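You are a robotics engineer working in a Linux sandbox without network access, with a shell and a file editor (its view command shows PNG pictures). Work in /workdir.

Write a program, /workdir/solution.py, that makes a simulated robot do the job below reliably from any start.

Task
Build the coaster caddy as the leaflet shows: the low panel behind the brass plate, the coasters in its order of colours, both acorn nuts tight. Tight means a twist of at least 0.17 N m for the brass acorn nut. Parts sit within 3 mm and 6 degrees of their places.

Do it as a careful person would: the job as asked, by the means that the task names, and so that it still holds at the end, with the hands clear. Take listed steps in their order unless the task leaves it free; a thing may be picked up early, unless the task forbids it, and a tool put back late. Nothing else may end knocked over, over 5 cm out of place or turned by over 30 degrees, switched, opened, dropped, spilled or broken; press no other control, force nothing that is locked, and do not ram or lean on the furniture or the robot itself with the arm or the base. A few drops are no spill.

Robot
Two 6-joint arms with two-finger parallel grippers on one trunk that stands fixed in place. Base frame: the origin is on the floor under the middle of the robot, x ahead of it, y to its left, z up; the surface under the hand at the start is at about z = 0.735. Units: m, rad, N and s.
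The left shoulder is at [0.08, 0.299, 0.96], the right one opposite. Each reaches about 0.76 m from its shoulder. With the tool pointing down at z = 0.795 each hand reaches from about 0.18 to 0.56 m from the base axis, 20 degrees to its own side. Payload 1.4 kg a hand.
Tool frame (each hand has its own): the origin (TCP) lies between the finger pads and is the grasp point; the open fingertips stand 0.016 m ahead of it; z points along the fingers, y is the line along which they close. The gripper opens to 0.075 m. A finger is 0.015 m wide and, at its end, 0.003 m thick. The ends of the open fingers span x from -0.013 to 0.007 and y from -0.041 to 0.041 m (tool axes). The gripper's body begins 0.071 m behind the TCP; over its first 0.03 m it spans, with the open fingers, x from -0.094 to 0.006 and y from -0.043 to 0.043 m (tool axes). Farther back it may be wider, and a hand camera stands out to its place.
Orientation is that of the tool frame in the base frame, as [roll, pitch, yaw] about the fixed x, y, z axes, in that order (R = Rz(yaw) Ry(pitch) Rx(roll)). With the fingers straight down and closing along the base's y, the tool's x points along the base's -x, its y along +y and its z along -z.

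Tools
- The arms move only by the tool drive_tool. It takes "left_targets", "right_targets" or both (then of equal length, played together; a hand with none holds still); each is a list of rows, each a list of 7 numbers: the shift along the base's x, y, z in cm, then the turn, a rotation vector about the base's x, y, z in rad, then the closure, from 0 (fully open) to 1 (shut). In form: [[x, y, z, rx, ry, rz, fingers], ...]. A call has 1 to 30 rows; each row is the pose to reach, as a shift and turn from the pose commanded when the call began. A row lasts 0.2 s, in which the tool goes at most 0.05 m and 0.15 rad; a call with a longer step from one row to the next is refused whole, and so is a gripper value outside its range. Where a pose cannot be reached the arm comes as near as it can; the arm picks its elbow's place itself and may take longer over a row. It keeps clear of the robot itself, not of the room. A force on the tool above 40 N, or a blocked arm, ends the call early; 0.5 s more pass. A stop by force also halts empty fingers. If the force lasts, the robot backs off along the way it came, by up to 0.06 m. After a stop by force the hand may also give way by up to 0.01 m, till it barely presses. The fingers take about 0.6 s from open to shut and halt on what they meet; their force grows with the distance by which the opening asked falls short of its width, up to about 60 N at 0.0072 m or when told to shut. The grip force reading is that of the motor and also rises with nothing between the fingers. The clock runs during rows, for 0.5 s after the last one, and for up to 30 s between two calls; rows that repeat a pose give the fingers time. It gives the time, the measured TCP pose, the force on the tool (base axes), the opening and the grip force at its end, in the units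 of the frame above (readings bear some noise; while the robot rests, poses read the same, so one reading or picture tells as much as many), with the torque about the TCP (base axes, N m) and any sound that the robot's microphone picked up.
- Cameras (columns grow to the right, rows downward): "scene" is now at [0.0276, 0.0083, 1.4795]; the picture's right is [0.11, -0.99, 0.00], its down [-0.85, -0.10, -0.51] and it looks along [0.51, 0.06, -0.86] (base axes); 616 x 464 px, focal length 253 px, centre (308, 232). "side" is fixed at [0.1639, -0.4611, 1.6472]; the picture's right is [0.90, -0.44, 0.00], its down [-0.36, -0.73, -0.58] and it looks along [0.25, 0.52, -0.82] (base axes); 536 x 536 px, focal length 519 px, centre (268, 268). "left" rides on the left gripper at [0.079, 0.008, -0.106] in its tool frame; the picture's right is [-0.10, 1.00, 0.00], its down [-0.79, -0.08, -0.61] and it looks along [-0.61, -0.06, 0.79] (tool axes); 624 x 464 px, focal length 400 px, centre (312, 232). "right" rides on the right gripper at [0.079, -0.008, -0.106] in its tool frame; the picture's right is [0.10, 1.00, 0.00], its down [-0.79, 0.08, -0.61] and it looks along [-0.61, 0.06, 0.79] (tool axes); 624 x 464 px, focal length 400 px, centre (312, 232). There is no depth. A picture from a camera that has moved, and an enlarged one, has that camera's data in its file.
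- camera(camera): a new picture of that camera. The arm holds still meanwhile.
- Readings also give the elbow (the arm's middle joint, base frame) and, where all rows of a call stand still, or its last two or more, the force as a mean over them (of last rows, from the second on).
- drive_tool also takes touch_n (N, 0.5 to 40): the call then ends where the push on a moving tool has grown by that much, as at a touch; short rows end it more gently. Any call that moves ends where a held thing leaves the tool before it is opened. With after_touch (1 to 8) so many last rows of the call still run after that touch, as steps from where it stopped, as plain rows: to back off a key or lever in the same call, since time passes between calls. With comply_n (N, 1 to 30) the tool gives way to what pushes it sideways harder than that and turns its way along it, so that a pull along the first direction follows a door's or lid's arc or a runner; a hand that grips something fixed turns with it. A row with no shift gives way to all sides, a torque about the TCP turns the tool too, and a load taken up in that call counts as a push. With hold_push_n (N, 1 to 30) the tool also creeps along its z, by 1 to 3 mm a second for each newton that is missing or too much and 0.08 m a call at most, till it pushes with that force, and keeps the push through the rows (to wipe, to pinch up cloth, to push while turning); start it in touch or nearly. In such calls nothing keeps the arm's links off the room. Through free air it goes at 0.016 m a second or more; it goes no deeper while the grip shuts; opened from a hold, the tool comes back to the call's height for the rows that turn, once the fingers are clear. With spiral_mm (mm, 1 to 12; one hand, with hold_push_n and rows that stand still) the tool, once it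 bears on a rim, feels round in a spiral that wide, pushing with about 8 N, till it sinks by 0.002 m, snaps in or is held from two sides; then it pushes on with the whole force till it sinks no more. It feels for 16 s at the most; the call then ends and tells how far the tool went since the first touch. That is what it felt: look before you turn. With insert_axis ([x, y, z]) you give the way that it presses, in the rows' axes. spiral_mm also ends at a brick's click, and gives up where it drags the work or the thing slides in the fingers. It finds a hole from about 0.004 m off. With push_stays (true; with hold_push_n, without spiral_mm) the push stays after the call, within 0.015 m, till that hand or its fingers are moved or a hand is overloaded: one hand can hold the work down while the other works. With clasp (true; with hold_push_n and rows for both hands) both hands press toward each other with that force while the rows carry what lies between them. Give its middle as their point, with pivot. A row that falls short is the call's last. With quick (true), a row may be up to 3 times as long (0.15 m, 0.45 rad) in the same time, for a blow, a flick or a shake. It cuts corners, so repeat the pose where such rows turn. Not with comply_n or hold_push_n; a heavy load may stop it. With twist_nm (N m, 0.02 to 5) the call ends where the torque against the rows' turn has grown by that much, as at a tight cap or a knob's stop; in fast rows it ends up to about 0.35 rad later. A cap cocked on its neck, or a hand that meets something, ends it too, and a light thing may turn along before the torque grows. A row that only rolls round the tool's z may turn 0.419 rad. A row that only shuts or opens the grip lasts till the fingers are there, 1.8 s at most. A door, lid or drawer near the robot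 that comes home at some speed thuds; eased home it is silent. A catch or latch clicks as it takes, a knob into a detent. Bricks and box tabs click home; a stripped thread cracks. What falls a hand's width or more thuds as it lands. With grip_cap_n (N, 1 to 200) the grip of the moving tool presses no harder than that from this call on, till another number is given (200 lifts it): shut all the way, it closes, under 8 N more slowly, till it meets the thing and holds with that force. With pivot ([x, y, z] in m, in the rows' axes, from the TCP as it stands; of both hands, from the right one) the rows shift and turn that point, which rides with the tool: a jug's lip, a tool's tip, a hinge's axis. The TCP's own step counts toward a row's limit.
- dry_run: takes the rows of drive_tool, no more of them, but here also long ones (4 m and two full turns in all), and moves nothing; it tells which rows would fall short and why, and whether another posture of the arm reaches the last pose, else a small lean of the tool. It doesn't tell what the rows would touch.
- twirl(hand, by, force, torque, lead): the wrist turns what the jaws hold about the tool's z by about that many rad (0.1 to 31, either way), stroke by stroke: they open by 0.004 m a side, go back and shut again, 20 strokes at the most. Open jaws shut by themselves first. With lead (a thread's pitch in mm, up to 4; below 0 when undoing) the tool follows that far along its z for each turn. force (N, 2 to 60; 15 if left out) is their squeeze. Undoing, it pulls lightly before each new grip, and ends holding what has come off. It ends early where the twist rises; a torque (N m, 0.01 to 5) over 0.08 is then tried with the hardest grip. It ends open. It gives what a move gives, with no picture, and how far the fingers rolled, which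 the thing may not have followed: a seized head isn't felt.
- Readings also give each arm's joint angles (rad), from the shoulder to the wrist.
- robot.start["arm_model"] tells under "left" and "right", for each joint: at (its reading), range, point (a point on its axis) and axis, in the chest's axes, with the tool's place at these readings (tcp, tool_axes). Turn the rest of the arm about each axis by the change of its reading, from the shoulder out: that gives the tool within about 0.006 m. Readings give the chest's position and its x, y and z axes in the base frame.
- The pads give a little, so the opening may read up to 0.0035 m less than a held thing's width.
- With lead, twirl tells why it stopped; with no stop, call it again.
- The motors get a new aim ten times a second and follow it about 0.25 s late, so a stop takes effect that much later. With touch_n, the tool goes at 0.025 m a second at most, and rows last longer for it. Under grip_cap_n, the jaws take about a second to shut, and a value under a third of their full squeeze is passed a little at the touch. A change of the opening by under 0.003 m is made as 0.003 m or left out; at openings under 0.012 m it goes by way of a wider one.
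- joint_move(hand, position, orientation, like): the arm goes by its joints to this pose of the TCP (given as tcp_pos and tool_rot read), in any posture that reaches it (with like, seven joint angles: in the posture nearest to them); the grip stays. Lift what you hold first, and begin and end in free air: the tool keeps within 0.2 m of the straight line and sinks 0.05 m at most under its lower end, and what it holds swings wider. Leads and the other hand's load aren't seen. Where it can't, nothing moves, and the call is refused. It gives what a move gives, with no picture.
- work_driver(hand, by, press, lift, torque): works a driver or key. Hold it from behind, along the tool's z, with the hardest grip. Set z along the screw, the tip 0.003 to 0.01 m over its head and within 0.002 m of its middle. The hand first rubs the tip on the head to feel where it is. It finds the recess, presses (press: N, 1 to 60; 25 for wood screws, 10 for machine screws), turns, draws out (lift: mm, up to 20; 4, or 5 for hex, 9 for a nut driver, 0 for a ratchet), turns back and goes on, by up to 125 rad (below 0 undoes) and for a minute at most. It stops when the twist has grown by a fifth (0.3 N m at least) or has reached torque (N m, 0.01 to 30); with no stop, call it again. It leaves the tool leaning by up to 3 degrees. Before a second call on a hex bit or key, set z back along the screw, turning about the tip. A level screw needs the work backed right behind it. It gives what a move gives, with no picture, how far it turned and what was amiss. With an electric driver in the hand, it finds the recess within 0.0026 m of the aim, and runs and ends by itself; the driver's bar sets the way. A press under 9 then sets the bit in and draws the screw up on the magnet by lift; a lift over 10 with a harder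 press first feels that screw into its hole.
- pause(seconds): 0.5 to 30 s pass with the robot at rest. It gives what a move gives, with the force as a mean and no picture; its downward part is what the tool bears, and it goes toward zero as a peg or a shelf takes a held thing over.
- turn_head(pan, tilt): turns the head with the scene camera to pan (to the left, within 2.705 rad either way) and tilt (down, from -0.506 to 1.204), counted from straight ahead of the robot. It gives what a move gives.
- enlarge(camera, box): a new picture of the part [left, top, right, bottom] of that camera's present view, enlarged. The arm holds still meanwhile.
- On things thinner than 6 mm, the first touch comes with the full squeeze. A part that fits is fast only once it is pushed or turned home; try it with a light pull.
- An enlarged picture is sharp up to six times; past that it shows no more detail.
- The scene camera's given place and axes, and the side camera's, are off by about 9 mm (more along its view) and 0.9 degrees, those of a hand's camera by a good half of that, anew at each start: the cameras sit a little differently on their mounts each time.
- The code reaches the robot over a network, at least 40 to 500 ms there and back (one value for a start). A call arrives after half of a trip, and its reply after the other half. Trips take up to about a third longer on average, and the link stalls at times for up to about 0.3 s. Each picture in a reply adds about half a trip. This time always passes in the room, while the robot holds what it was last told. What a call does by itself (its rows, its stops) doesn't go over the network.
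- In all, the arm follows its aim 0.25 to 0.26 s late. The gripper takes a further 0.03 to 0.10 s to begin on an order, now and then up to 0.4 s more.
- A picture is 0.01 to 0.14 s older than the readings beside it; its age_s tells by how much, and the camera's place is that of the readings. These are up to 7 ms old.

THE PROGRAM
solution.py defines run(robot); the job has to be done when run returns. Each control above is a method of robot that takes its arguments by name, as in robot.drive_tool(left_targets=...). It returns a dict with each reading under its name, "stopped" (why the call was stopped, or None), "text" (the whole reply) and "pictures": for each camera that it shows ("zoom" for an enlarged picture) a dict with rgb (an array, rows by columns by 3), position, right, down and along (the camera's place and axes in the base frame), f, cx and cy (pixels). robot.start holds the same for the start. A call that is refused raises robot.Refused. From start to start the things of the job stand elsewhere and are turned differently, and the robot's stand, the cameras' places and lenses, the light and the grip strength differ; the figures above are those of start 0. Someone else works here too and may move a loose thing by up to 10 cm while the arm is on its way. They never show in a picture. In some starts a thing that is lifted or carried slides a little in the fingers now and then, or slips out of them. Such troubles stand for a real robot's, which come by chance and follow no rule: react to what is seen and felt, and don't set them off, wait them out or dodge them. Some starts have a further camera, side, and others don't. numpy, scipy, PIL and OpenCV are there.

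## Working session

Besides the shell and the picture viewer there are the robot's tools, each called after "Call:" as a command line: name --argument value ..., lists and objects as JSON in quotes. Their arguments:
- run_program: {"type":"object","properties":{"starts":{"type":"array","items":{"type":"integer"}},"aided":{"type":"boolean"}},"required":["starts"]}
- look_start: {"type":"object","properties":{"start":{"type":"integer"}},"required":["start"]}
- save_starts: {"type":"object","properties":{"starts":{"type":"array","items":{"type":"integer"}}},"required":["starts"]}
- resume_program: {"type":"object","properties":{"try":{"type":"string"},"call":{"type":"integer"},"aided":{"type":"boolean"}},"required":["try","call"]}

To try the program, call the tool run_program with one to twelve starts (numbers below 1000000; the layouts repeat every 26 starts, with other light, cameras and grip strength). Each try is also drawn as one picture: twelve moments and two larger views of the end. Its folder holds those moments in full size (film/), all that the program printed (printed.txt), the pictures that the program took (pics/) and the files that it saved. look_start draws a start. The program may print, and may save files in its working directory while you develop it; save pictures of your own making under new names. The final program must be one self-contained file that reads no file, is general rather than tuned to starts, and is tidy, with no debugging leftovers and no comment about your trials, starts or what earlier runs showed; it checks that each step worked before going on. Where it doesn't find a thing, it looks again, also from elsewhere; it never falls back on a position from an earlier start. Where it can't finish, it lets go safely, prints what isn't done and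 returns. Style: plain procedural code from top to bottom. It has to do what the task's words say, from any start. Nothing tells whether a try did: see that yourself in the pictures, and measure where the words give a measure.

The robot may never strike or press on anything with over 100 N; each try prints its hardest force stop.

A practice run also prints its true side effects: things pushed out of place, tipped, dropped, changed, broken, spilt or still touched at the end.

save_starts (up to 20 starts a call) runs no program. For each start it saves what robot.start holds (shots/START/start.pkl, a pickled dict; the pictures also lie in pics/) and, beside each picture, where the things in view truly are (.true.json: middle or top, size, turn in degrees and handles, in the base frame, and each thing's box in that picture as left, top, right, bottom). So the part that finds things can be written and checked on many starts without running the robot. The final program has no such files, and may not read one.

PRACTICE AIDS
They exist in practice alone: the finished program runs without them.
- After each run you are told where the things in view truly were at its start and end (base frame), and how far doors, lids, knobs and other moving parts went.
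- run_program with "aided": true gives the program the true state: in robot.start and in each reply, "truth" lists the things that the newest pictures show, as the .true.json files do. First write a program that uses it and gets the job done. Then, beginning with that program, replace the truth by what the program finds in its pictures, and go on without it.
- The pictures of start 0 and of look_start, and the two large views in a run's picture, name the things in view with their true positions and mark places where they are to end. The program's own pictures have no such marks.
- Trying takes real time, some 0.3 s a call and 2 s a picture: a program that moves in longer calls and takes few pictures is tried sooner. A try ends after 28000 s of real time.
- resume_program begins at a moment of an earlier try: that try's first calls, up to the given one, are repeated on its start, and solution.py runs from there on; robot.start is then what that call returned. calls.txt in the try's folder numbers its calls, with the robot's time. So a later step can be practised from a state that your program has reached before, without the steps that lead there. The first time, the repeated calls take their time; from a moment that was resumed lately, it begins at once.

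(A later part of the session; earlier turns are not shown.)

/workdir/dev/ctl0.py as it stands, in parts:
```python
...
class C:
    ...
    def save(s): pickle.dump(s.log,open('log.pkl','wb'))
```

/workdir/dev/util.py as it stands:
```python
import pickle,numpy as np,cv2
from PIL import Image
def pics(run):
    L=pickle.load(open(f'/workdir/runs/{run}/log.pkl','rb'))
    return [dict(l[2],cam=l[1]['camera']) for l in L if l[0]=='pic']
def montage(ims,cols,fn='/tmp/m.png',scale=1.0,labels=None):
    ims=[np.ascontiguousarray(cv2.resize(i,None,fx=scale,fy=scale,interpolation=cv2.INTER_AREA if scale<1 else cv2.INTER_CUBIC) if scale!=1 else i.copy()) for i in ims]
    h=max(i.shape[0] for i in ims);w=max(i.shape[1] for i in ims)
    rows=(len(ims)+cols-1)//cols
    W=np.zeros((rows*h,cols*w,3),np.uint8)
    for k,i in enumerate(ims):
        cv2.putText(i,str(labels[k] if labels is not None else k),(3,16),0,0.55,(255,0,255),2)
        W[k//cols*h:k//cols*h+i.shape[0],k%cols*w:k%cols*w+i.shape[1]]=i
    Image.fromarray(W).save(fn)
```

View /tmp/m.png

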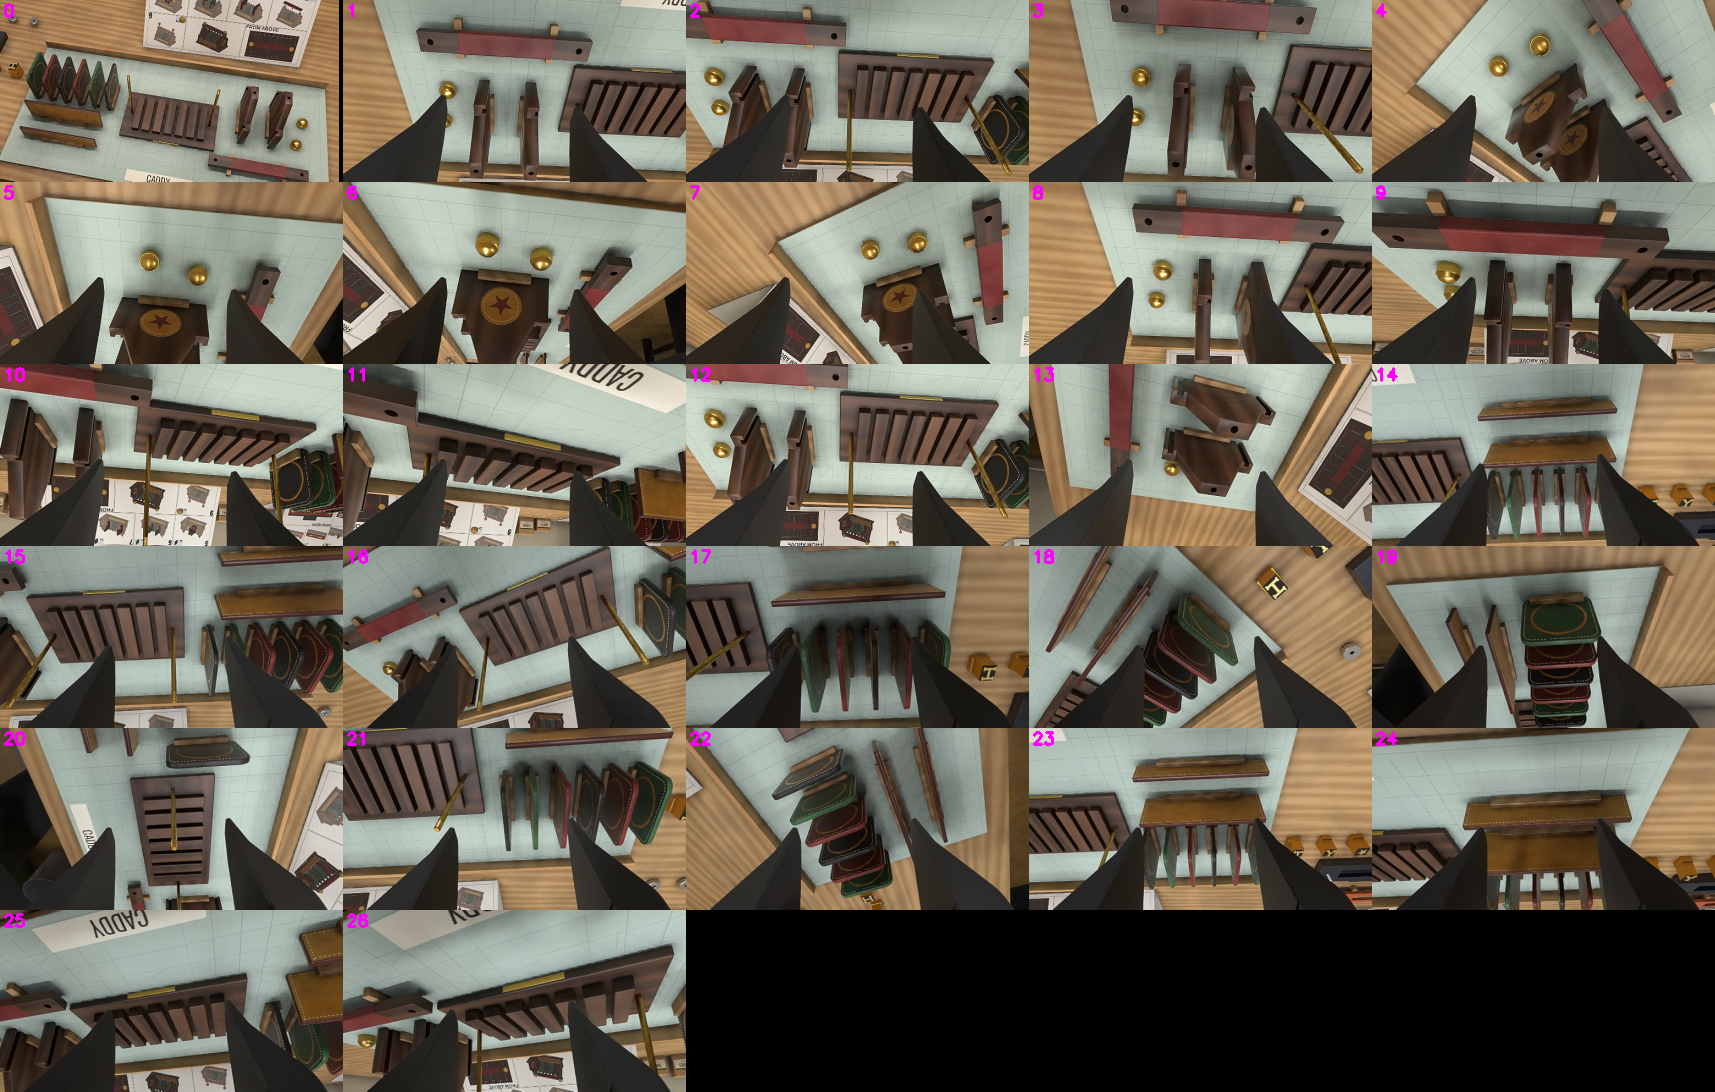

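```bash
cd /workdir; cat > dev/m1.py <<'E'
import sys;sys.path.insert(0,'/workdir/dev')
from util import *
import json
def load(fn):
    j=json.load(open(fn+'.json')); j['rgb']=np.array(Image.open(fn+'.png').convert('RGB')); return j
def proj(p,X):
    d=np.asarray(X)-p['position']; z=d@np.array(p['along'])
    return np.stack([d@np.array(p['right'])/z*p['f']+p['cx'],d@np.array(p['down'])/z*p['f']+p['cy']],-1)
def rect(p,z,xr,yr,res):
    xs=np.arange(xr[1],xr[0],-res);ys=np.arange(yr[1],yr[0],-res)
    X,Y=np.meshgrid(xs,ys,indexing='ij')
    uv=proj(p,np.stack([X,Y,np.full_like(X,z)],-1)).astype(np.float32)-0.5
    return cv2.remap(p['rgb'],uv[...,0],uv[...,1],cv2.INTER_CUBIC)
if __name__=='__main__':
    P=pics('005_start1')
    im=rect(P[0],0.744,(0.25,0.68),(-0.35,0.47),0.0005)
    g=cv2.cvtColor(im,cv2.COLOR_RGB2GRAY).astype(np.float32)
    d=g/(cv2.GaussianBlur(g,(0,0),4)+1)
    e=np.clip((d-1)*8+0.8,0,1)[...,None]
    Image.fromarray((im*e).astype(np.uint8)).save('/tmp/m.png')
E
python3 dev/m1.py
```

```text
(no output)
```

View /tmp/m.png

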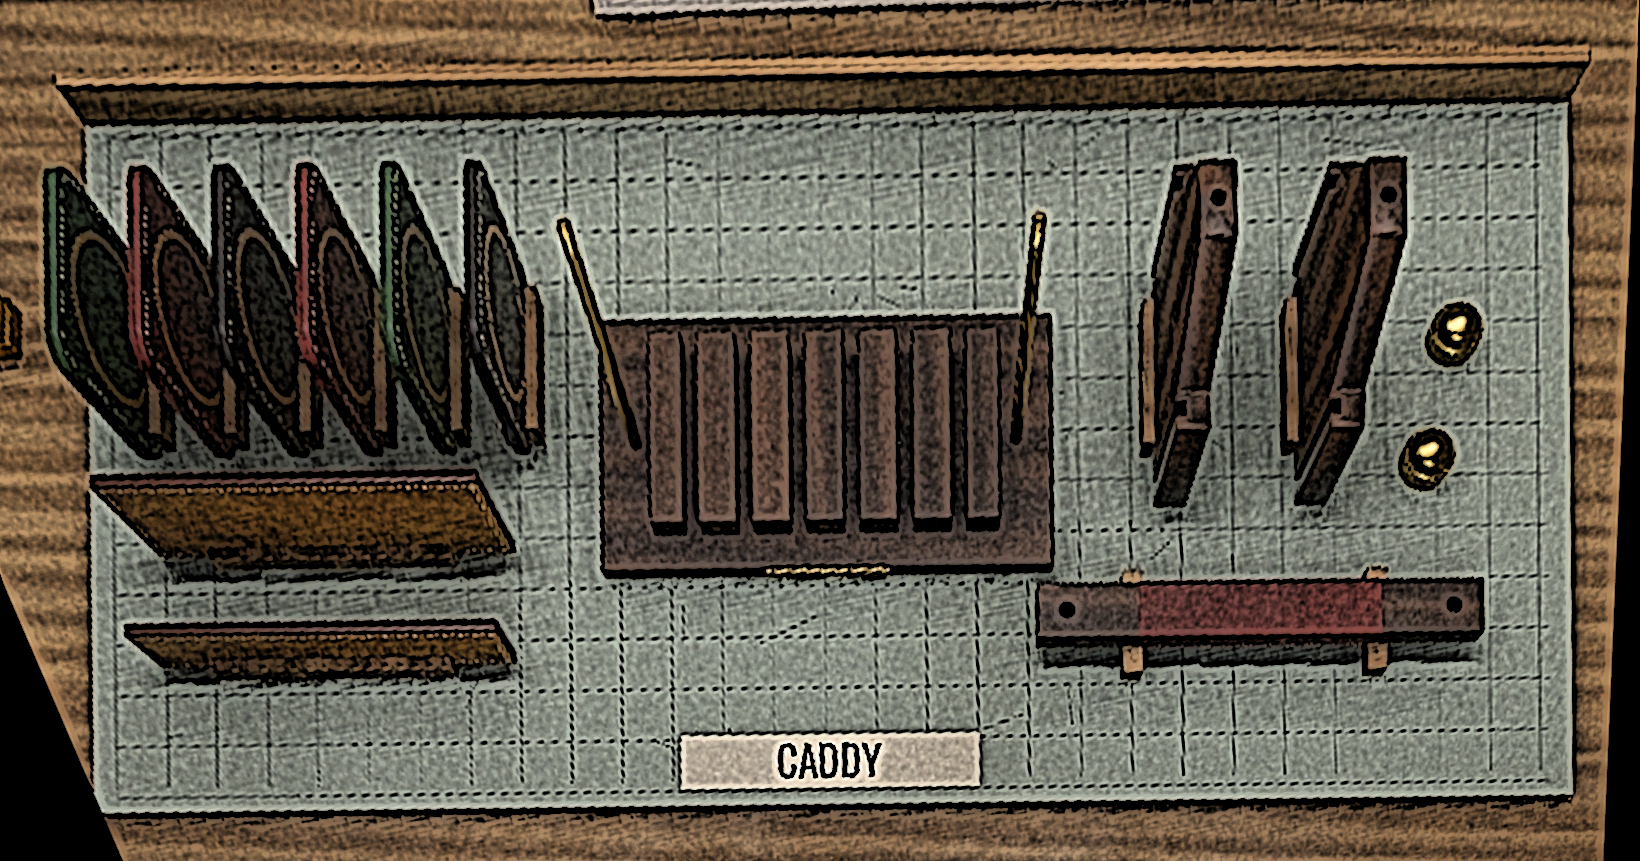

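```bash
cd /workdir; python3 -c "
import sys;sys.path.insert(0,'dev')
from util import *
P=pics('005_start1')
def cr(k,x,y,w=260,h=220): 
    a=P[k]['rgb'][y:y+h,x:x+w]; return (255*(a/255.)**0.65).astype(np.uint8)
montage([cr(6,170,90),cr(13,210,20),cr(9,150,110),cr(19,200,70),cr(20,190,20),cr(11,40,60)],3,scale=2.3)
"
```

```text
(no output)
```

View /tmp/m.png

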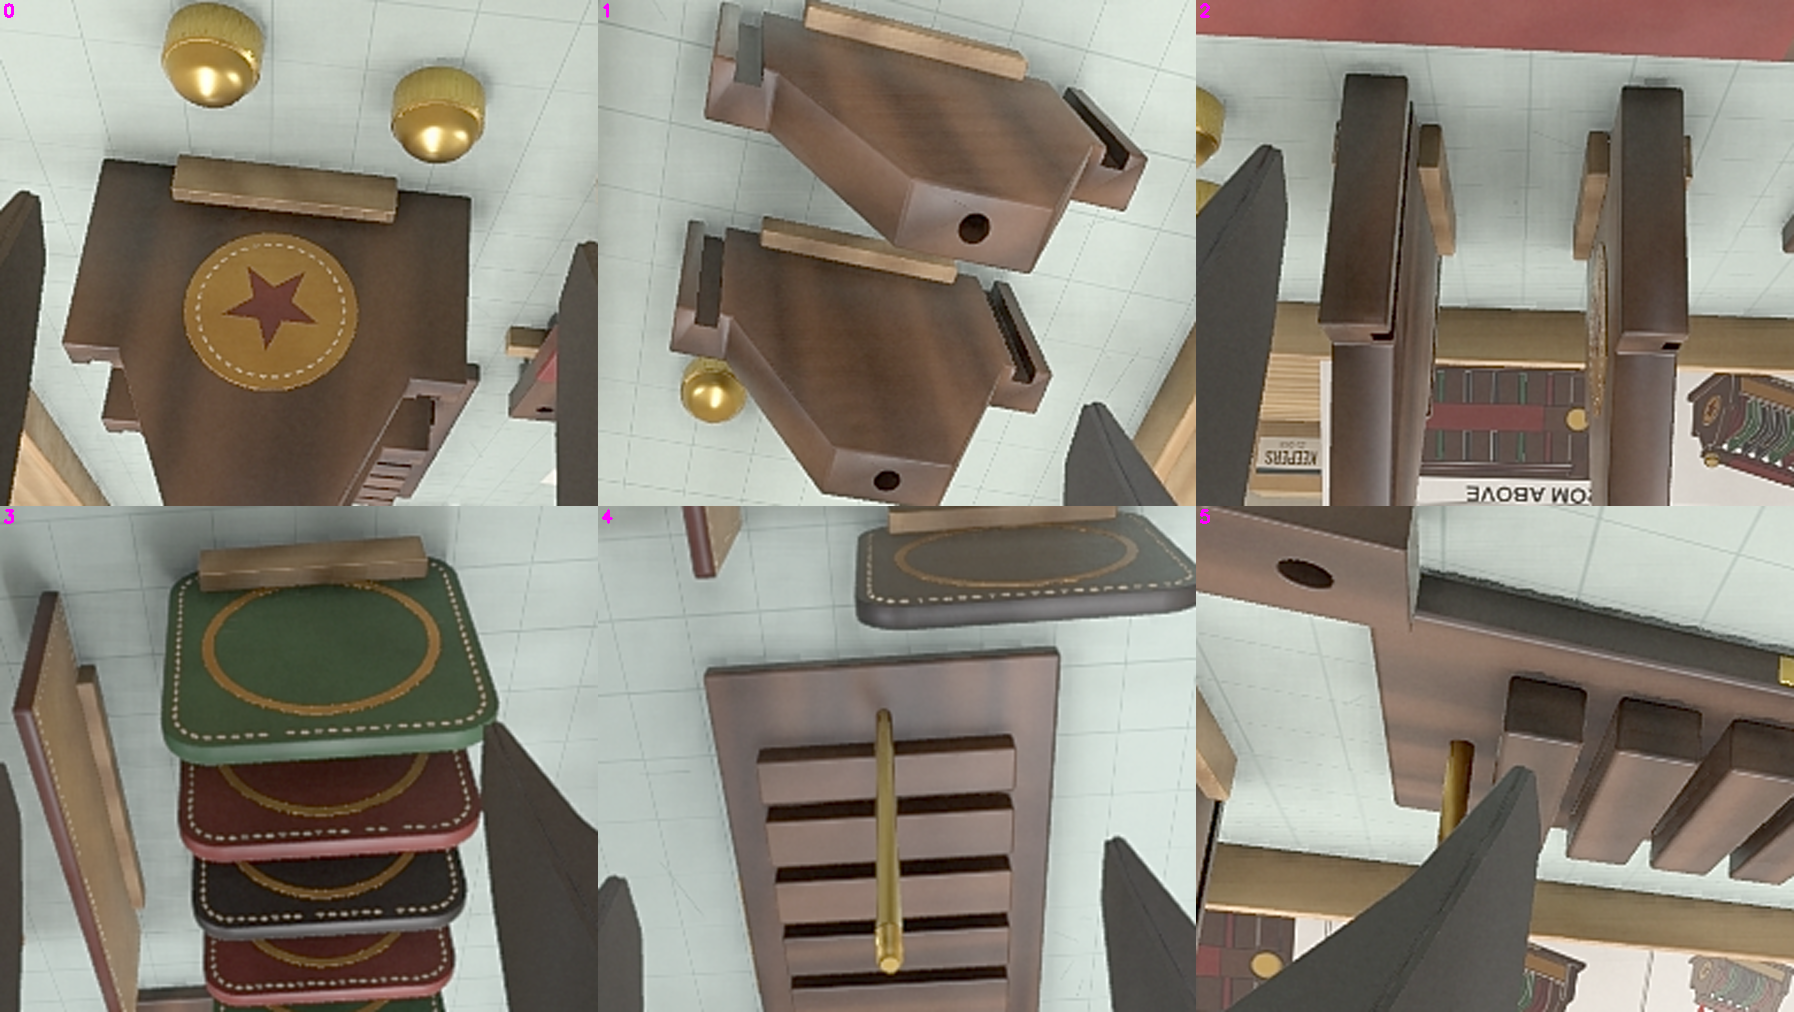

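```bash
cd /workdir; cat > dev/vis0.py <<'E'
import numpy as np, cv2
from scipy.spatial.transform import Rotation as Rot
MM=1e-3
MAT,WALNUT,BRASS,PINE,TAN,RED,BLACK,GREEN,WINE,HOLE,PAPER,TABLE,ROBOT,LINE,NONE=range(15)
COLOUR=np.array([[165,185,172],[98,68,60],[165,130,45],[170,130,90],[150,100,42],[135,50,55],[58,56,58],[52,90,56],[105,45,48],[15,10,8],[215,210,198],[170,130,85],[35,35,35],[0,0,0],[0,0,0]],float)
def unit(v): return v/np.maximum(np.linalg.norm(v,axis=-1,keepdims=True),1e-12)
def pose(p=(0,0,0),R=np.eye(3)):
    T=np.eye(4);T[:3,:3]=R;T[:3,3]=p;return T
def rz(a): return Rot.from_rotvec([0,0,a]).as_matrix()
def inv(T): return pose(-T[:3,:3].T@T[:3,3],T[:3,:3].T)
def apply(T,X): return X@T[:3,:3].T+T[:3,3]
def nudge(T,d): return pose(T[:3,3]+d[:3],Rot.from_rotvec(d[3:]).as_matrix()@T[:3,:3])
def diff(A,B): return np.r_[A[:3,3]-B[:3,3],Rot.from_matrix(A[:3,:3]@B[:3,:3].T).as_rotvec()]
def prism(outline,axis,lo,hi,mat,r=0.6,smooth=False):
    o=np.array(outline,float)
    if np.sum(o[:,0]*np.roll(o[:,1],-1)-o[:,1]*np.roll(o[:,0],-1))<0:o=o[::-1]
    k=[i for i in range(3) if i!=axis]
    def up(a,h):
        v=np.zeros((len(a),3));v[:,k]=a;v[:,axis]=h;return v
    A,B=up(o,lo)*MM,up(o,hi)*MM
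    t=unit(np.roll(o,-1,0)-o);N=up(np.c_[t[:,1],-t[:,0]],0);e=np.eye(3)[axis]
    planes=np.r_[np.c_[N,np.sum(N*A,1)],[[*-e,-lo*MM],[*e,hi*MM]]]
    ed=[]
    for i in range(len(o)):
        j=(i+1)%len(o)
        ed+=[(A[i],A[j],N[i],-e),(B[i],B[j],N[i],e),(A[j],B[j],N[i],N[j])]
    return dict(planes=planes,edges=ed,mat=mat,r=r*MM,corners=np.r_[A,B])
def box(x0,x1,y0,y1,z0,z1,mat,r=0.6): return prism([(x0,y0),(x1,y0),(x1,y1),(x0,y1)],2,z0,z1,mat,r)
def ring(r,n,c=(0,0),ph=0.5): 
    a=(np.arange(n)+ph)*2*np.pi/n; return np.c_[c[0]+r*np.cos(a),c[1]+r*np.sin(a)]
def stack(solids):
    K=max(len(s['planes']) for s in solids)
    return np.array([np.r_[s['planes'],np.repeat(s['planes'][:1],K-len(s['planes']),0)] for s in solids])
def inside(PL,X): return ((PL[...,:3]@X.T-PL[...,3:])<0).all(1).any(0)
def shape(solids,marks=(),rods=(),mute=(),ref=None,piece=5.):
    """rows: P(3) H(3) N1(3) N2(3) r mat other kind"""
    rows=[];counts=[]
    def add(a,b,n1,n2,r,mat,other,kind,pc=piece):
        n=ref['counts'][len(counts)] if ref else max(1,round(np.linalg.norm(b-a)/(pc*MM)))
        counts.append(n)
        for k in range(n): rows.append(np.r_[a+(b-a)*(k+.5)/n,(b-a)/(2*n),n1,n2,r,mat,other,kind])
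    for s in solids:
        for a,b,n1,n2 in s['edges']: add(a,b,n1,n2,s['r'],s['mat'],-1,0)
    for a,b,n,mat,other in marks:   # mat on left of a->b seen against n
        add(np.array(a)*MM,np.array(b)*MM,n,n,0,mat,other,3 if mat==LINE else 1,9 if mat==LINE else piece)
    for (x,y),z0,z1,r,mat in rods:
        for sg in(1,-1): add(np.array([x,y,z0])*MM,np.array([x,y,z1])*MM,[sg,0,0],[sg,0,0],r*MM,mat,-1,2)
    E=np.array(rows); alls=list(solids)+list(mute)
    PL=stack(alls)
    if ref: keep=ref['keep']
    else:
        P,n1,n2=E[:,:3],E[:,6:9],E[:,9:12]; e=0.3*MM; T=unit(E[:,3:6])
        u1=unit(n1*(n1*n2).sum(1)[:,None]-n2);u2=unit(n2*(n1*n2).sum(1)[:,None]-n1)
        hid=inside(PL,P+e*(u1+n1))|inside(PL,P+e*(u2+n2))
        keep=(E[:,15]!=0)|(~hid&((n1*n2).sum(1)<0.8))
    C=np.concatenate([s['corners'] for s in alls])
    return dict(E=E[keep],keep=keep,counts=counts,planes=PL.astype(np.float32),mats=np.array([s['mat'] for s in alls]),mid=(C.min(0)+C.max(0))/2,rad=np.linalg.norm(C.max(0)-C.min(0))/2,corners=C)
def loop(pts2,axis,h,sign,mat,other):
    o=np.array(pts2,float);k=[i for i in range(3) if i!=axis]
    v=np.zeros((len(o),3));v[:,k]=o;v[:,axis]=h;n=np.eye(3)[axis]*sign
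    if np.cross(v[1]-v[0],v[2]-v[1])@n<0:v=v[::-1]
    return [(v[i],v[(i+1)%len(v)],n,mat,other) for i in range(len(v))]
G0=dict(bt=10,bx=62,by=112,rib_h=12,rib_x=46,pitch=26,slot=8,rib_y=85,rod_y=94,rod_r=3,rod_z=157,plate_y=30,plate_x=1.,
 e_t=8,e_x=60,e_sh=68,e_sx=46,e_tx=16,e_h=125,g0=47.5,g1=54.5,g_d=7,e_hole=3.6,star_r=24,star_z=45,
 p_l=89.5,p_t=3,tall=64,low=36,c_w=45,c_t=3,c_r=12,ring_o=32,ring_i=29,h_l=108,h_w=13,h_t=12,h_red=59,h_hole=4,h_y=94,
 gx0=-165.1,gy0=-355.6,gpx=25.4,gpy=25.4,lab_x0=-162,lab_x1=-134,lab_y=75,rail_x=165,rail_z=26,
 ch_l=33,ch_g=4,ch_t=5,ch_h=14,eh_l=36,eh_g=9,eh_t=5,eh_h=14,ph_l=58,ph_g=4,ph_t=5,ph_h=12,hh_l=25,hh_y=60,hh_t=5,
 r_w=0.8,r_l=0.8,r_p=0.5,r_h=0.8)
def models(G=G0,ref=None):
    g=type('G',(),G);S={};R=lambda k:ref[k] if ref else None
    Z=np.array([0,0,1.])
    ys=[-g.rib_y]+[(k-2.5)*g.pitch+s*g.slot/2 for k in range(6) for s in(-1,1)]+[g.rib_y]
    S['base']=shape([box(-g.bx,g.bx,-g.by,g.by,0,g.bt,WALNUT,g.r_w)]+[box(-g.rib_x,g.rib_x,ys[2*k],ys[2*k+1],g.bt,g.bt+g.rib_h,WALNUT,g.r_w) for k in range(7)],
        rods=[((0,s*g.rod_y),g.bt,g.rod_z-1,g.rod_r,BRASS) for s in(-1,1)],
        mute=[prism(ring(g.rod_r,8,(0,s*g.rod_y)),2,g.bt,g.rod_z,BRASS) for s in(-1,1)]+[box(-g.bx-1.5,-g.bx,-g.plate_y,g.plate_y,1,g.bt,BRASS)],ref=R('base'))
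    so=[prism([(-g.e_sx,g.e_sh),(g.e_sx,g.e_sh),(g.e_tx,g.e_h),(-g.e_tx,g.e_h)],1,-g.e_t,g.e_t,WALNUT,g.r_w),box(-g.g0,g.g0,-g.e_t,g.e_t,0,g.e_sh,WALNUT,g.r_w)]
    for s in(-1,1):
        so+=[box(*sorted((s*g.g0,s*g.g1)),-g.e_t,g.e_t-g.g_d,0,g.e_sh,WALNUT,g.r_w),box(*sorted((s*g.g1,s*g.e_x)),-g.e_t,g.e_t,0,g.e_sh,WALNUT,g.r_w)]
    S['end']=shape(so,loop(ring(g.e_hole*.975,10),2,g.e_h,1,HOLE,WALNUT)+loop(ring(g.star_r*.995,30,(0,g.star_z)),1,-g.e_t-.4,-1,TAN,WALNUT),ref=R('end'))
    for n in('tall','low'):
        S[n]=shape([box(-g.p_t,g.p_t,-g.p_l,g.p_l,0,G[n],TAN,g.r_l)],ref=R(n))
    o=[(sx*(g.c_w-g.c_r)+g.c_r*np.cos(a),g.c_w+sz*(g.c_w-g.c_r)+g.c_r*np.sin(a)) for k,(sx,sz) in enumerate([(1,1),(-1,1),(-1,-1),(1,-1)]) for a in (k+np.linspace(0,1,4))*np.pi/2]
    for n,m in(('black',BLACK),('green',GREEN),('wine',WINE)):
        S[n]=shape([prism(o,1,-g.c_t,g.c_t,m,g.r_l)],sum([loop(ring(g.ring_o,36,(0,g.c_w)),1,s*g.c_t,s,TAN,m)+loop(ring(g.ring_i,36,(0,g.c_w)),1,s*g.c_t,s,m,TAN) for s in(-1,1)],[]),ref=R(n))
    S['handle']=shape([box(-g.h_w,g.h_w,a,b,0,g.h_t,m,g.r_h) for a,b,m in((-g.h_l,-g.h_red,WALNUT),(-g.h_red,g.h_red,RED),(g.h_red,g.h_l,WALNUT))],
        sum([loop(ring(g.h_hole*.975,10,(0,s*g.h_y)),2,g.h_t,1,HOLE,WALNUT)+[((s*(g.h_w-1),s*g.h_red,g.h_t),(-s*(g.h_w-1),s*g.h_red,g.h_t),Z,RED,WALNUT)] for s in(-1,1)],[]),ref=R('handle'))
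    so=[box(-175,175,-370,370,-9,0,MAT,0),box(g.rail_x,175,-370,370,0,g.rail_z,PINE,g.r_p)]
    for s in(-1,1):
        so+=[box(40-g.ch_l,40+g.ch_l,*sorted((y+s*g.ch_g,y+s*(g.ch_g+g.ch_t))),0,g.ch_h,PINE,g.r_p) for y in 150+37*np.arange(6)]
        so+=[box(30-g.eh_l,30+g.eh_l,*sorted((y+s*g.eh_g,y+s*(g.eh_g+g.eh_t))),0,g.eh_h,PINE,g.r_p) for y in(-170,-240)]
        so+=[box(*sorted((x+s*g.ph_g,x+s*(g.ph_g+g.ph_t))),245-g.ph_l,245+g.ph_l,0,g.ph_h,PINE,g.r_p) for x in(-45,-100)]
        so+=[box(-90-g.hh_l,-90+g.hh_l,-210+s*g.hh_y-g.hh_t,-210+s*g.hh_y+g.hh_t,0,10,PINE,g.r_p)]
    xs=g.gx0+g.gpx*np.arange(13);ys=g.gy0+g.gpy*np.arange(29)
    marks=[((x,ys[0],0),(x,ys[-1],0),Z,LINE,MAT) for x in xs]+[((xs[0],y,0),(g.rail_x-6,y,0),Z,LINE,MAT) for y in ys]
    marks+=loop([(g.lab_x0,-g.lab_y),(g.lab_x1,-g.lab_y),(g.lab_x1,g.lab_y),(g.lab_x0,g.lab_y)],2,.3,1,PAPER,MAT)
    S['board']=shape(so,marks,mute=[box(g.lab_x0,g.lab_x1,-g.lab_y,g.lab_y,-1,.3,PAPER),box(-260,400,-600,900,-30,-9,TABLE)],ref=R('board'),piece=8)
    return S
def cast(bodies,o,D):
    """first hit: distance, material, normal z, body index"""
    n=len(D);best=np.full(n,9.,np.float32);mat=np.full(n,NONE);nz=np.ones(n);who=np.full(n,-1)
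    for b,(sh,T) in enumerate(bodies):
        c=apply(T,sh['mid'])-o;a=D@c
        ii=np.flatnonzero(c@c-a*a<sh['rad']**2)
        if not len(ii):continue
        d=(D[ii]@T[:3,:3]).astype(np.float32);oo=((o-T[:3,3])@T[:3,:3]).astype(np.float32)
        PL=sh['planes'];num=PL[...,3]-PL[...,:3]@oo
        den=(PL[...,:3].reshape(-1,3)@d.T).reshape(*num.shape,-1)
        den[np.abs(den)<1e-9]=1e-9
        t=num[...,None]/den
        tin=np.where(den<0,t,-9);t0=tin.max(1);t1=np.where(den>0,t,9).min(1)
        t0=np.where((t0<t1)&(t0>0),t0,9)
        s=t0.argmin(0);j=np.arange(len(ii));tt=t0[s,j]
        w=tt<best[ii];s,j=s[w],j[w];k=ii[w]
        best[k]=tt[w];mat[k]=sh['mats'][s];who[k]=b
        nz[k]=PL[s,tin[s,:,j].argmax(1),:3]@T[2,:3]
    return best,mat,nz,who
def project(v,T,X):
    c=(X-T[:3,3])@T[:3,:3];return c[...,:2]/np.maximum(c[...,2:],1e-3)*v['f']+[v['cx']-.5,v['cy']-.5]
def rays(v,T,uv): return unit(np.c_[(uv-[v['cx']-.5,v['cy']-.5])/v['f'],np.ones(len(uv))]@T[:3,:3].T)
def shade(mat,nz): return COLOUR[mat]*(0.5+0.5*np.clip(nz,0,1))[:,None]
def outline(sh,T,o):
    E=sh['E'];R=T[:3,:3];P=apply(T,E[:,:3]);H=E[:,3:6]@R.T;n1=E[:,6:9]@R.T;n2=E[:,9:12]@R.T;r=E[:,12:13];kind=E[:,15]
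    V=unit(o-P);a=(n1*V).sum(1);b=(n2*V).sum(1)
    side=unit(np.cross(H,V));mid=unit(n1+n2)
    rim=(kind==0)&((a>0)!=(b>0))
    sg=np.where(kind==2,E[:,6],np.where(kind==0,np.sign((side*mid).sum(1)+1e-9),np.sign((side*np.cross(H,n1)).sum(1))))
    side*=sg[:,None]
    axis=P-r*(n1+n2)/(1+(n1*n2).sum(1))[:,None]
    X=np.where((kind==2)[:,None],P+r*side,axis+r*np.where(rim[:,None],side,mid))
    front=(kind==2)|(np.maximum(a,b)>np.where(kind==0,0.03,0.2))
    return X,H,side,front,rim|(kind==2),np.where(a>b,n1[:,2],n2[:,2])
def pieces(v,T,bodies,use):
    o=T[:3,3];h,w=v['rgb'].shape[:2];out=[]
    for b in use:
        sh,B=bodies[b];X,H,side,front,rim,nz=outline(sh,B,o)
        uv=project(v,T,X);ok=front&((X-o)@T[:3,2]>.03)&(uv>6).all(1)&(uv<[w-7,h-7]).all(1)
        i=np.flatnonzero(ok)
        out.append(np.c_[X[i],H[i],side[i],rim[i],nz[i],sh['E'][i,13:16],np.full(len(i),b),i])
    A=np.concatenate(out);X,H,side=A[:,:3],A[:,3:6],A[:,6:9]
    uv=project(v,T,X);t=project(v,T,X+H)-uv;L=np.linalg.norm(t,axis=1);t/=np.maximum(L,1e-6)[:,None]
    n=np.c_[t[:,1],-t[:,0]];n*=np.sign(((project(v,T,X+side*1e-3)-uv)*n).sum(1))[:,None]
    dist=np.linalg.norm(X-o,axis=1);own=A[:,11].astype(int);other=A[:,12].astype(int);kind=A[:,13].astype(int);body=A[:,14].astype(int)
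    N=len(A);k=np.where(kind==3,4.,2.)[:,None]
    d,m,z,wh=[x.reshape(2,N) for x in cast(bodies,o,rays(v,T,np.r_[uv-k*n,uv+k*n]))]
    tol=0.004+8*dist/v['f']
    ok=(L>1.2)&(d>dist-tol-0.004*(kind==0)).all(0)&(m!=ROBOT).all(0)
    ok&=np.where(kind==3,(m==MAT).all(0),(wh[0]==body)&(np.abs(d[0]-dist)<3*tol))
    ok&=(kind!=1)|((wh[1]==body)&((m[1]==other)|(own==BLACK)|(own==GREEN)|(own==WINE)))
    ok&=(kind==1)|(kind==3)|(m[0]==own)
    a=shade(np.where(kind==1,own,m[0]),np.where(kind==2,.6,z[0]));b=shade(np.where(kind==1,other,m[1]),z[1])
    step=b-a;con=np.linalg.norm(step,axis=1)/(np.linalg.norm(a+b,axis=1)/2+30)
    ok&=(kind==3)|((con>.2)&(m[1]!=NONE))
    i=np.flatnonzero(ok)
    return dict(X=X[i],uv=uv[i],t=t[i],n=n[i],L=np.minimum(L[i],9),step=step[i],con=con[i],kind=kind[i],body=body[i],idx=A[i,15].astype(int),rim=A[i,9]>0,out=m[1][i],own=own[i])
def profiles(v,pc,reach):
    s=np.arange(-reach-3,reach+4,dtype=float);a=np.linspace(-.85,.85,7)
    uv=(pc['uv'][:,None,None]+s[None,:,None,None]*pc['n'][:,None,None]+a[None,None,:,None]*(pc['t']*pc['L'][:,None])[:,None,None]).astype(np.float32)
    N=len(uv);I=cv2.remap(v['img'],uv.reshape(N,-1,2),None,cv2.INTER_LINEAR,borderMode=cv2.BORDER_REPLICATE).reshape(N,len(s),7,3).mean(2)
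    g=I[:,3:-1]-I[:,1:-3];lev=np.linalg.norm(I[:,3:-1]+I[:,1:-3],axis=2)/2
    d=unit(pc['step'])[:,None];raw=(g*d).sum(2)
    y=I.mean(2);rid=(y[:,4:]+y[:,:-4])/2-y[:,2:-2];flat=np.abs(y[:,4:]-y[:,:-4])
    line=(pc['kind']==3)[:,None]
    raw=np.where(line,rid,raw)
    strength=np.where(line,(rid-.5*flat)/(y[:,2:-2]+20)/.025*(rid<.25*y[:,2:-2]),raw/(lev+30)/(.45*pc['con'][:,None].clip(.3,.9)))
    return raw,strength.clip(0,1)
def measure(v,pc,reach):
    raw,st=profiles(v,pc,reach)
    a,b,c=raw[:,:-2],raw[:,1:-1],raw[:,2:]
    s=np.arange(-reach,reach+1)
    sc=np.where((b>=a)&(b>c),st[:,1:-1],0)
    sc=sc*(.6+.4*b/np.maximum(b.max(1,keepdims=True),1e-6))
    k=(sc*np.exp(-.5*(s/(.6*reach))**2)).argmax(1);j=np.arange(len(k))
    a,b,c=a[j,k],b[j,k],c[j,k]
    off=s[k]+np.clip(.5*(a-c)/np.minimum(a-2*b+c,-1e-6),-.5,.5)
    return off,np.where(sc[j,k]>.3,sc[j,k],0)
def gradient(v,T,X,n):
    c=(X-T[:3,3])@T[:3,:3]
    return (np.c_[n,-(n*c[:,:2]).sum(1)/c[:,2]]*v['f']/c[:,2:])@T[:3,:3].T
def view(p):
    v={k:p[k] for k in('rgb','f','cx','cy')}
    v['img']=cv2.GaussianBlur(p['rgb'].astype(np.float32),(0,0),.6)
    v['read']=pose(p['position'],Rot.from_matrix(np.array([p['right'],p['down'],p['along']]).T).as_matrix())
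    return v
def matness(v):
    I=cv2.GaussianBlur(v['rgb'].astype(np.float32),(0,0),1.2)
    r,g,b=I[...,0]+8,I[...,1]+8,I[...,2]+8
    lum=g/np.percentile(g,90)
    return np.clip((np.log(g/r)+.12)/.1,0,1)*np.clip((np.log(b/g)+.4)/.12,0,1)*np.clip((lum-.42)/.12,0,1)
def kit(S):
    B=[('board',pose()),('base',pose())]+[('end',pose((.03,y,0))) for y in(-.17,-.24)]+[('tall',pose((-.045,.245,0))),('low',pose((-.1,.245,0))),('handle',pose((-.09,-.21,.01)))]
    B+=[(n,pose((.04,.15+.037*k,0))) for k,n in enumerate(['black','green','wine','black','wine','green'])]
    return B
def draw(v,T,pc,off=None,w=None,z=2):
    im=cv2.resize((255*(v['rgb']/255.)**.7).astype(np.uint8),None,fx=z,fy=z,interpolation=cv2.INTER_CUBIC)
    for i in range(len(pc['uv'])):
        u=pc['uv'][i];t=pc['t'][i]*pc['L'][i]*.7
        col=(0,255,255) if w is None else ((255,0,0) if w[i]==0 else ((0,255,0) if abs(off[i])<.7 else (255,255,0)))
        f=lambda p:tuple(int(x) for x in ((p+.5)*z-.5)*16)
        cv2.line(im,f(u-t),f(u+t),col,1,cv2.LINE_AA,4)
    return im
def coarse(v,T,bodies,span=60,turns=np.arange(-8,8.1,2)):
    h,w=v['rgb'].shape[:2];k=4;pad=span//k
    M=cv2.resize(matness(v),(w//k,h//k),interpolation=cv2.INTER_AREA)*2-1
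    if 'mask' in v: M*=cv2.resize(v['mask'].astype(np.float32),(w//k,h//k),interpolation=cv2.INTER_AREA)
    U,V=np.meshgrid((np.arange(-pad-8,w//k+pad+8)+.5)*k-.5,(np.arange(-pad-8,h//k+pad+8)+.5)*k-.5)
    d,m,z,wh=cast(bodies,T[:3,3],rays(v,T,np.c_[U.ravel(),V.ravel()]))
    Pm=np.where((m==MAT)&(z>.5)|(m==PAPER),1,np.where((m==NONE)|(m==ROBOT),0,-1)).reshape(U.shape).astype(np.float32)
    K=np.array([[v['f']/k,0,v['cx']/k-.5+pad+8],[0,v['f']/k,v['cy']/k-.5+pad+8],[0,0,1]])
    K0=np.array([[v['f']/k,0,v['cx']/k-.5],[0,v['f']/k,v['cy']/k-.5],[0,0,1]])
    def score(r):
        W=cv2.warpPerspective(Pm,K@Rot.from_rotvec(r).as_matrix()@np.linalg.inv(K0),M.shape[::-1],flags=cv2.INTER_LINEAR|cv2.WARP_INVERSE_MAP)
        return (W*M).mean()
    a=np.arange(-span,span+1,8)/v['f']
    c=[(x,y,np.radians(t)) for x in a for y in a for t in turns]
    r=np.array(max(c,key=score))
    return pose(T[:3,3],T[:3,:3]@Rot.from_rotvec(r).as_matrix())
def fitcam(v,T,bodies,use,reaches=(12,10,8,6,4,3,3,2),lines_from=4,sig=(.01,.05)):
    T0=T.copy()
    for it,reach in enumerate(reaches):
        pc=pieces(v,T,bodies,use)
        ok=np.ones(len(pc['X']),bool)
        if 'mask' in v: ok&=v['mask'][pc['uv'][:,1].astype(int),pc['uv'][:,0].astype(int)]
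        if it<lines_from: ok&=(pc['kind']!=3)&(pc['con']>.5)
        pc={k:a[ok] for k,a in pc.items()}
        off,w=measure(v,pc,reach)
        g=gradient(v,T,pc['X'],pc['n']);J=-np.c_[g,np.cross(pc['X']-T[:3,3],g)]
        L=np.diag(1/np.repeat(sig,3)**2);d=np.zeros(6)
        for k in range(6):
            e=off-J@d;c=max(.5,reach/4);ww=w/(1+(e/c)**2)/c**2
            d=np.linalg.solve(J.T@(J*ww[:,None])+L,J.T@(ww*off)-L@diff(T,T0))
        T=nudge(T,d)
    return T,pc,off-J@d,w
E
cat > dev/m2.py <<'E'
import sys;sys.path.insert(0,'/workdir/dev')
from util import *
from vis0 import *
import time
np.set_printoptions(precision=2,suppress=True,linewidth=200)
S=models();print({k:len(s['E']) for k,s in S.items()})
P=pics('005_start1');W=inv(pose((.45,.057,.744)))
B=[(S[n],T) for n,T in kit(S)]
# finger masks
masks={}
for h in('left','right'):
    a=np.array([p['rgb'].astype(float).mean(2) for p in P if p['cam']==h])
    m=(np.percentile(a,90,axis=0)<75).astype(np.uint8);m[:165]=0
    masks[h]=cv2.dilate(cv2.morphologyEx(m,cv2.MORPH_OPEN,np.ones((3,3))),np.ones((15,15)))==0
    masks[h][340:]=False
out=[];ims=[]
for k,p in enumerate(P):
    v=view(p);t=time.time()
    if p['cam'] in masks:v['mask']=masks[p['cam']]
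    T0=W@v['read'];T=coarse(v,T0,B);t1=time.time()
    T,pc,e,w=fitcam(v,T,B,range(len(B)))
    d=diff(T,T0);ok=(w>0)&(abs(e)<1)
    print(k,p['cam'],d[:3]*1000,np.degrees(d[3:]),len(e),ok.sum(),'lines',(ok&(pc['kind']==3)).sum(),(pc['kind']==3).sum(),round(t1-t,2),round(time.time()-t1,2))
    out.append(T);ims.append(draw(v,T,pc,e,w))
pickle.dump((out,masks),open('/tmp/cams5.pkl','wb'))
montage([ims[k][:640] for k in(0,2,13,15)],2,scale=0.75)
E
python3 dev/m2.py
```

```text
{'base': 751, 'end': 296, 'tall': 200, 'low': 176, 'black': 272, 'green': 272, 'wine': 272, 'handle': 234, 'board': 3107}
0 scene [-5.41  0.81 -2.9 ] [ 0.27 -0.2  -0.58] 2801 1607 lines 367 1071 1.95 0.72
1 right [ 8.4  -8.34 -0.86] [ 3.23 -1.73  0.22] 1438 287 lines 93 566 2.44 0.43
2 right [ -3.12  14.37 -17.23] [ 1.2  -4.21 -1.76] 1533 787 lines 137 539 0.99 0.49
3 right [ 9.53 -6.08 -0.41] [ 3.11 -1.45 -0.63] 1149 220 lines 72 417 1.74 0.42
4 right [ -8.28  12.7  -15.05] [-0.29 -4.63 -1.53] 942 398 lines 126 419 2.58 0.43
5 right [-11.66   8.88  -9.72] [-0.3  -3.36 -1.8 ] 663 245 lines 67 344 1.11 0.38
6 right [-10.     7.8   -3.46] [-1.63 -2.23 -1.58] 757 330 lines 136 399 2.34 0.42
7 right [-9.68  9.75 -6.98] [-1.1  -3.76 -2.27] 954 443 lines 240 508 1.08 0.4
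8 right [ 2.49 -4.99 -6.87] [ 3.73 -3.37 -0.18] 1202 239 lines 44 459 1.69 0.22
9 right [ 5.97  6.62 -5.12] [ 3.25 -3.54 -0.65] 943 271 lines 26 321 1.14 0.23
10 right [ 5.39 17.29 -5.52] [ 3.19 -2.9  -2.14] 1308 644 lines 75 369 1.18 0.32
11 right [ 4.31 19.23 -6.23] [ 3.14 -2.76 -1.87] 909 445 lines 105 250 2.05 0.28
12 right [ -1.3   15.12 -15.5 ] [ 1.4 -4.2 -2. ] 1467 758 lines 123 501 1.06 0.38
13 right [ -2.62  -1.57 -11.58] [-0.36 -4.31 -1.25] 788 432 lines 186 335 1.84 0.22
14 left [-3.23 -0.41 -0.91] [-0.38 -2.07  2.25] 1417 676 lines 89 438 0.98 0.31
15 left [-3.56 -0.17  1.69] [-0.43 -1.62  2.22] 1566 780 lines 64 402 1.17 0.36
16 left [-4.9  -1.53  1.43] [-0.49 -1.45  2.39] 1451 722 lines 83 523 1.13 0.44
17 left [-3.25 -1.02 -0.41] [ 0.22 -2.6   2.41] 1161 464 lines 64 329 1.66 0.33
18 left [-0.93 -0.81  3.55] [-0.74 -0.49  2.42] 1151 543 lines 63 324 1.62 0.46
19 left [-3.56 -0.15  6.54] [-0.27 -0.11  2.24] 1170 532 lines 26 350 1.02 0.58
20 left [-6.34  1.47  1.61] [-1.07 -0.91  2.37] 1214 622 lines 75 395 1.7 0.41
21 left [-6.29 -0.89  0.35] [-0.12 -2.4   2.01] 1393 722 lines 143 332 0.98 0.31
22 left [0.32 3.14 7.92] [-0.27 -1.08  2.44] 1316 702 lines 153 320 1.16 0.25
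23 left [-0.95 -2.92  2.91] [-0.41 -1.24  2.46] 1424 675 lines 7 424 0.87 0.33
24 left [ 0.03 -5.6   4.57] [-0.6  -1.03  2.94] 922 429 lines 87 306 0.98 0.38
25 left [-1.74  1.35  4.  ] [-1.28 -0.68  1.79] 1030 439 lines 13 365 0.99 0.38
26 left [0.41 5.51 3.13] [-1.61 -0.48  1.12] 822 366 lines 36 226 1.09 0.24
```

View /tmp/m.png

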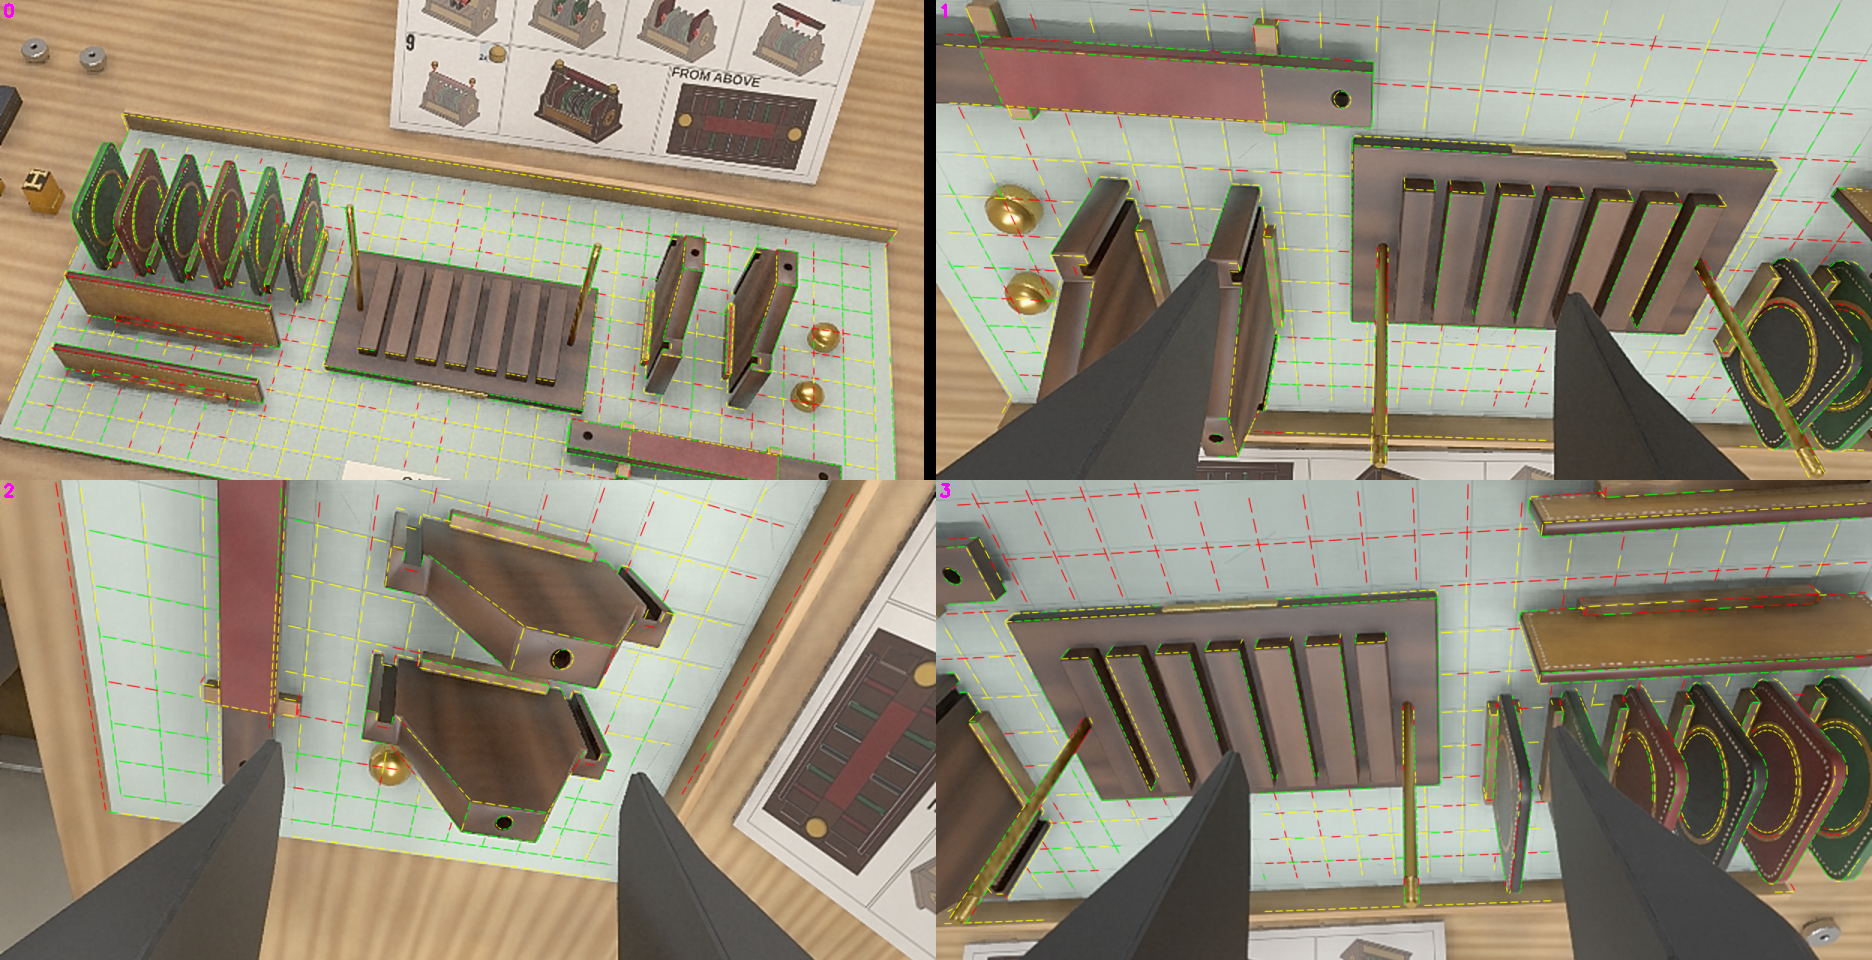

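```bash
cd /workdir; cat > dev/m3.py <<'E'
import sys;sys.path.insert(0,'/workdir/dev')
from util import *
from vis0 import *
from scipy.signal import find_peaks
np.set_printoptions(precision=1,suppress=True,linewidth=200)
S=models();P=pics('005_start1');B=[(S[n],T) for n,T in kit(S)]
C,masks=pickle.load(open('/tmp/cams5.pkl','rb'))
xs=np.arange(-.18,.18,.0005);ys=np.arange(-.375,.375,.0005)
X,Y=np.meshgrid(xs,ys,indexing='ij')
for k in (0,2,12,15,21):
    v=view(P[k]);uv=project(v,C[k],np.stack([X,Y,0*X],-1)).astype(np.float32)
    g=cv2.remap(v['img'].mean(2),uv,None,cv2.INTER_CUBIC);m=cv2.erode((cv2.remap(matness(v),uv,None,cv2.INTER_LINEAR)>.9).astype(np.uint8),np.ones((13,13)))
    r=(cv2.GaussianBlur(g,(0,0),3)-g)*m
    for ax,c in((1,xs),(0,ys)):
        p=r.sum(ax)/(m.sum(ax)+60);i,_=find_peaks(p,height=.6,distance=12);print(k,'xy'[1-ax],c[i]*1000)
E
python3 dev/m3.py
```

```text
0 x [-167.5 -142.  -116.5  -91.   -65.5  -40.   -14.    11.    36.5   62.    73.5   88.   113.5  139.   164.5]
0 y [-355.  -330.  -304.  -279.  -252.5 -227.  -202.  -176.5 -151.5 -126.  -100.   -75.   -49.   -24.     1.5   27.5   52.5   78.   103.   128.5  153.5  179.   204.   222.   230.   255.5  280.5  306.
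  330.5  356.5]
2 x [-117.   -91.5  -66.5  -39.5  -14.    11.5   37.    62.5   87.5  113.5  139.5  165. ]
2 y [-355.5 -330.  -304.  -252.5 -227.  -202.  -176.5 -151.5 -126.  -100.   -74.5  -49.5  -24.     1.    51.5   71.    77.   102.   127.5  153.   181. ]
12 x [-91.5 -66.  -40.  -14.5  11.   36.5  62.   75.5  87.5 113.5 139.  165. ]
12 y [-356.  -330.  -304.  -252.5 -227.  -201.5 -176.5 -151.  -126.   -99.5  -74.5  -49.   -24.     1.5   52.    77.   102.5  128.   153.   180.5]
15 x [-117.   -91.   -65.5  -40.5  -14.5   10.5   36.    62.    87.5  113.5  139.   165. ]
15 y [-204.5 -178.  -151.5 -126.   -99.   -73.5  -48.   -23.    53.    78.5  103.5  129.   154.   161.   179.5  230.5  255.5  280.5  305.5]
21 x [-39.5 -13.5  11.   36.5  62.5  88.  114.  140.  166. ]
21 y [-154.  -127.  -101.   -76.   -50.5  -25.     0.5   52.    77.5  103.   129.   154.   179.   188.   196.5  204.5  256.   281.   307.   331.5  358. ]
```

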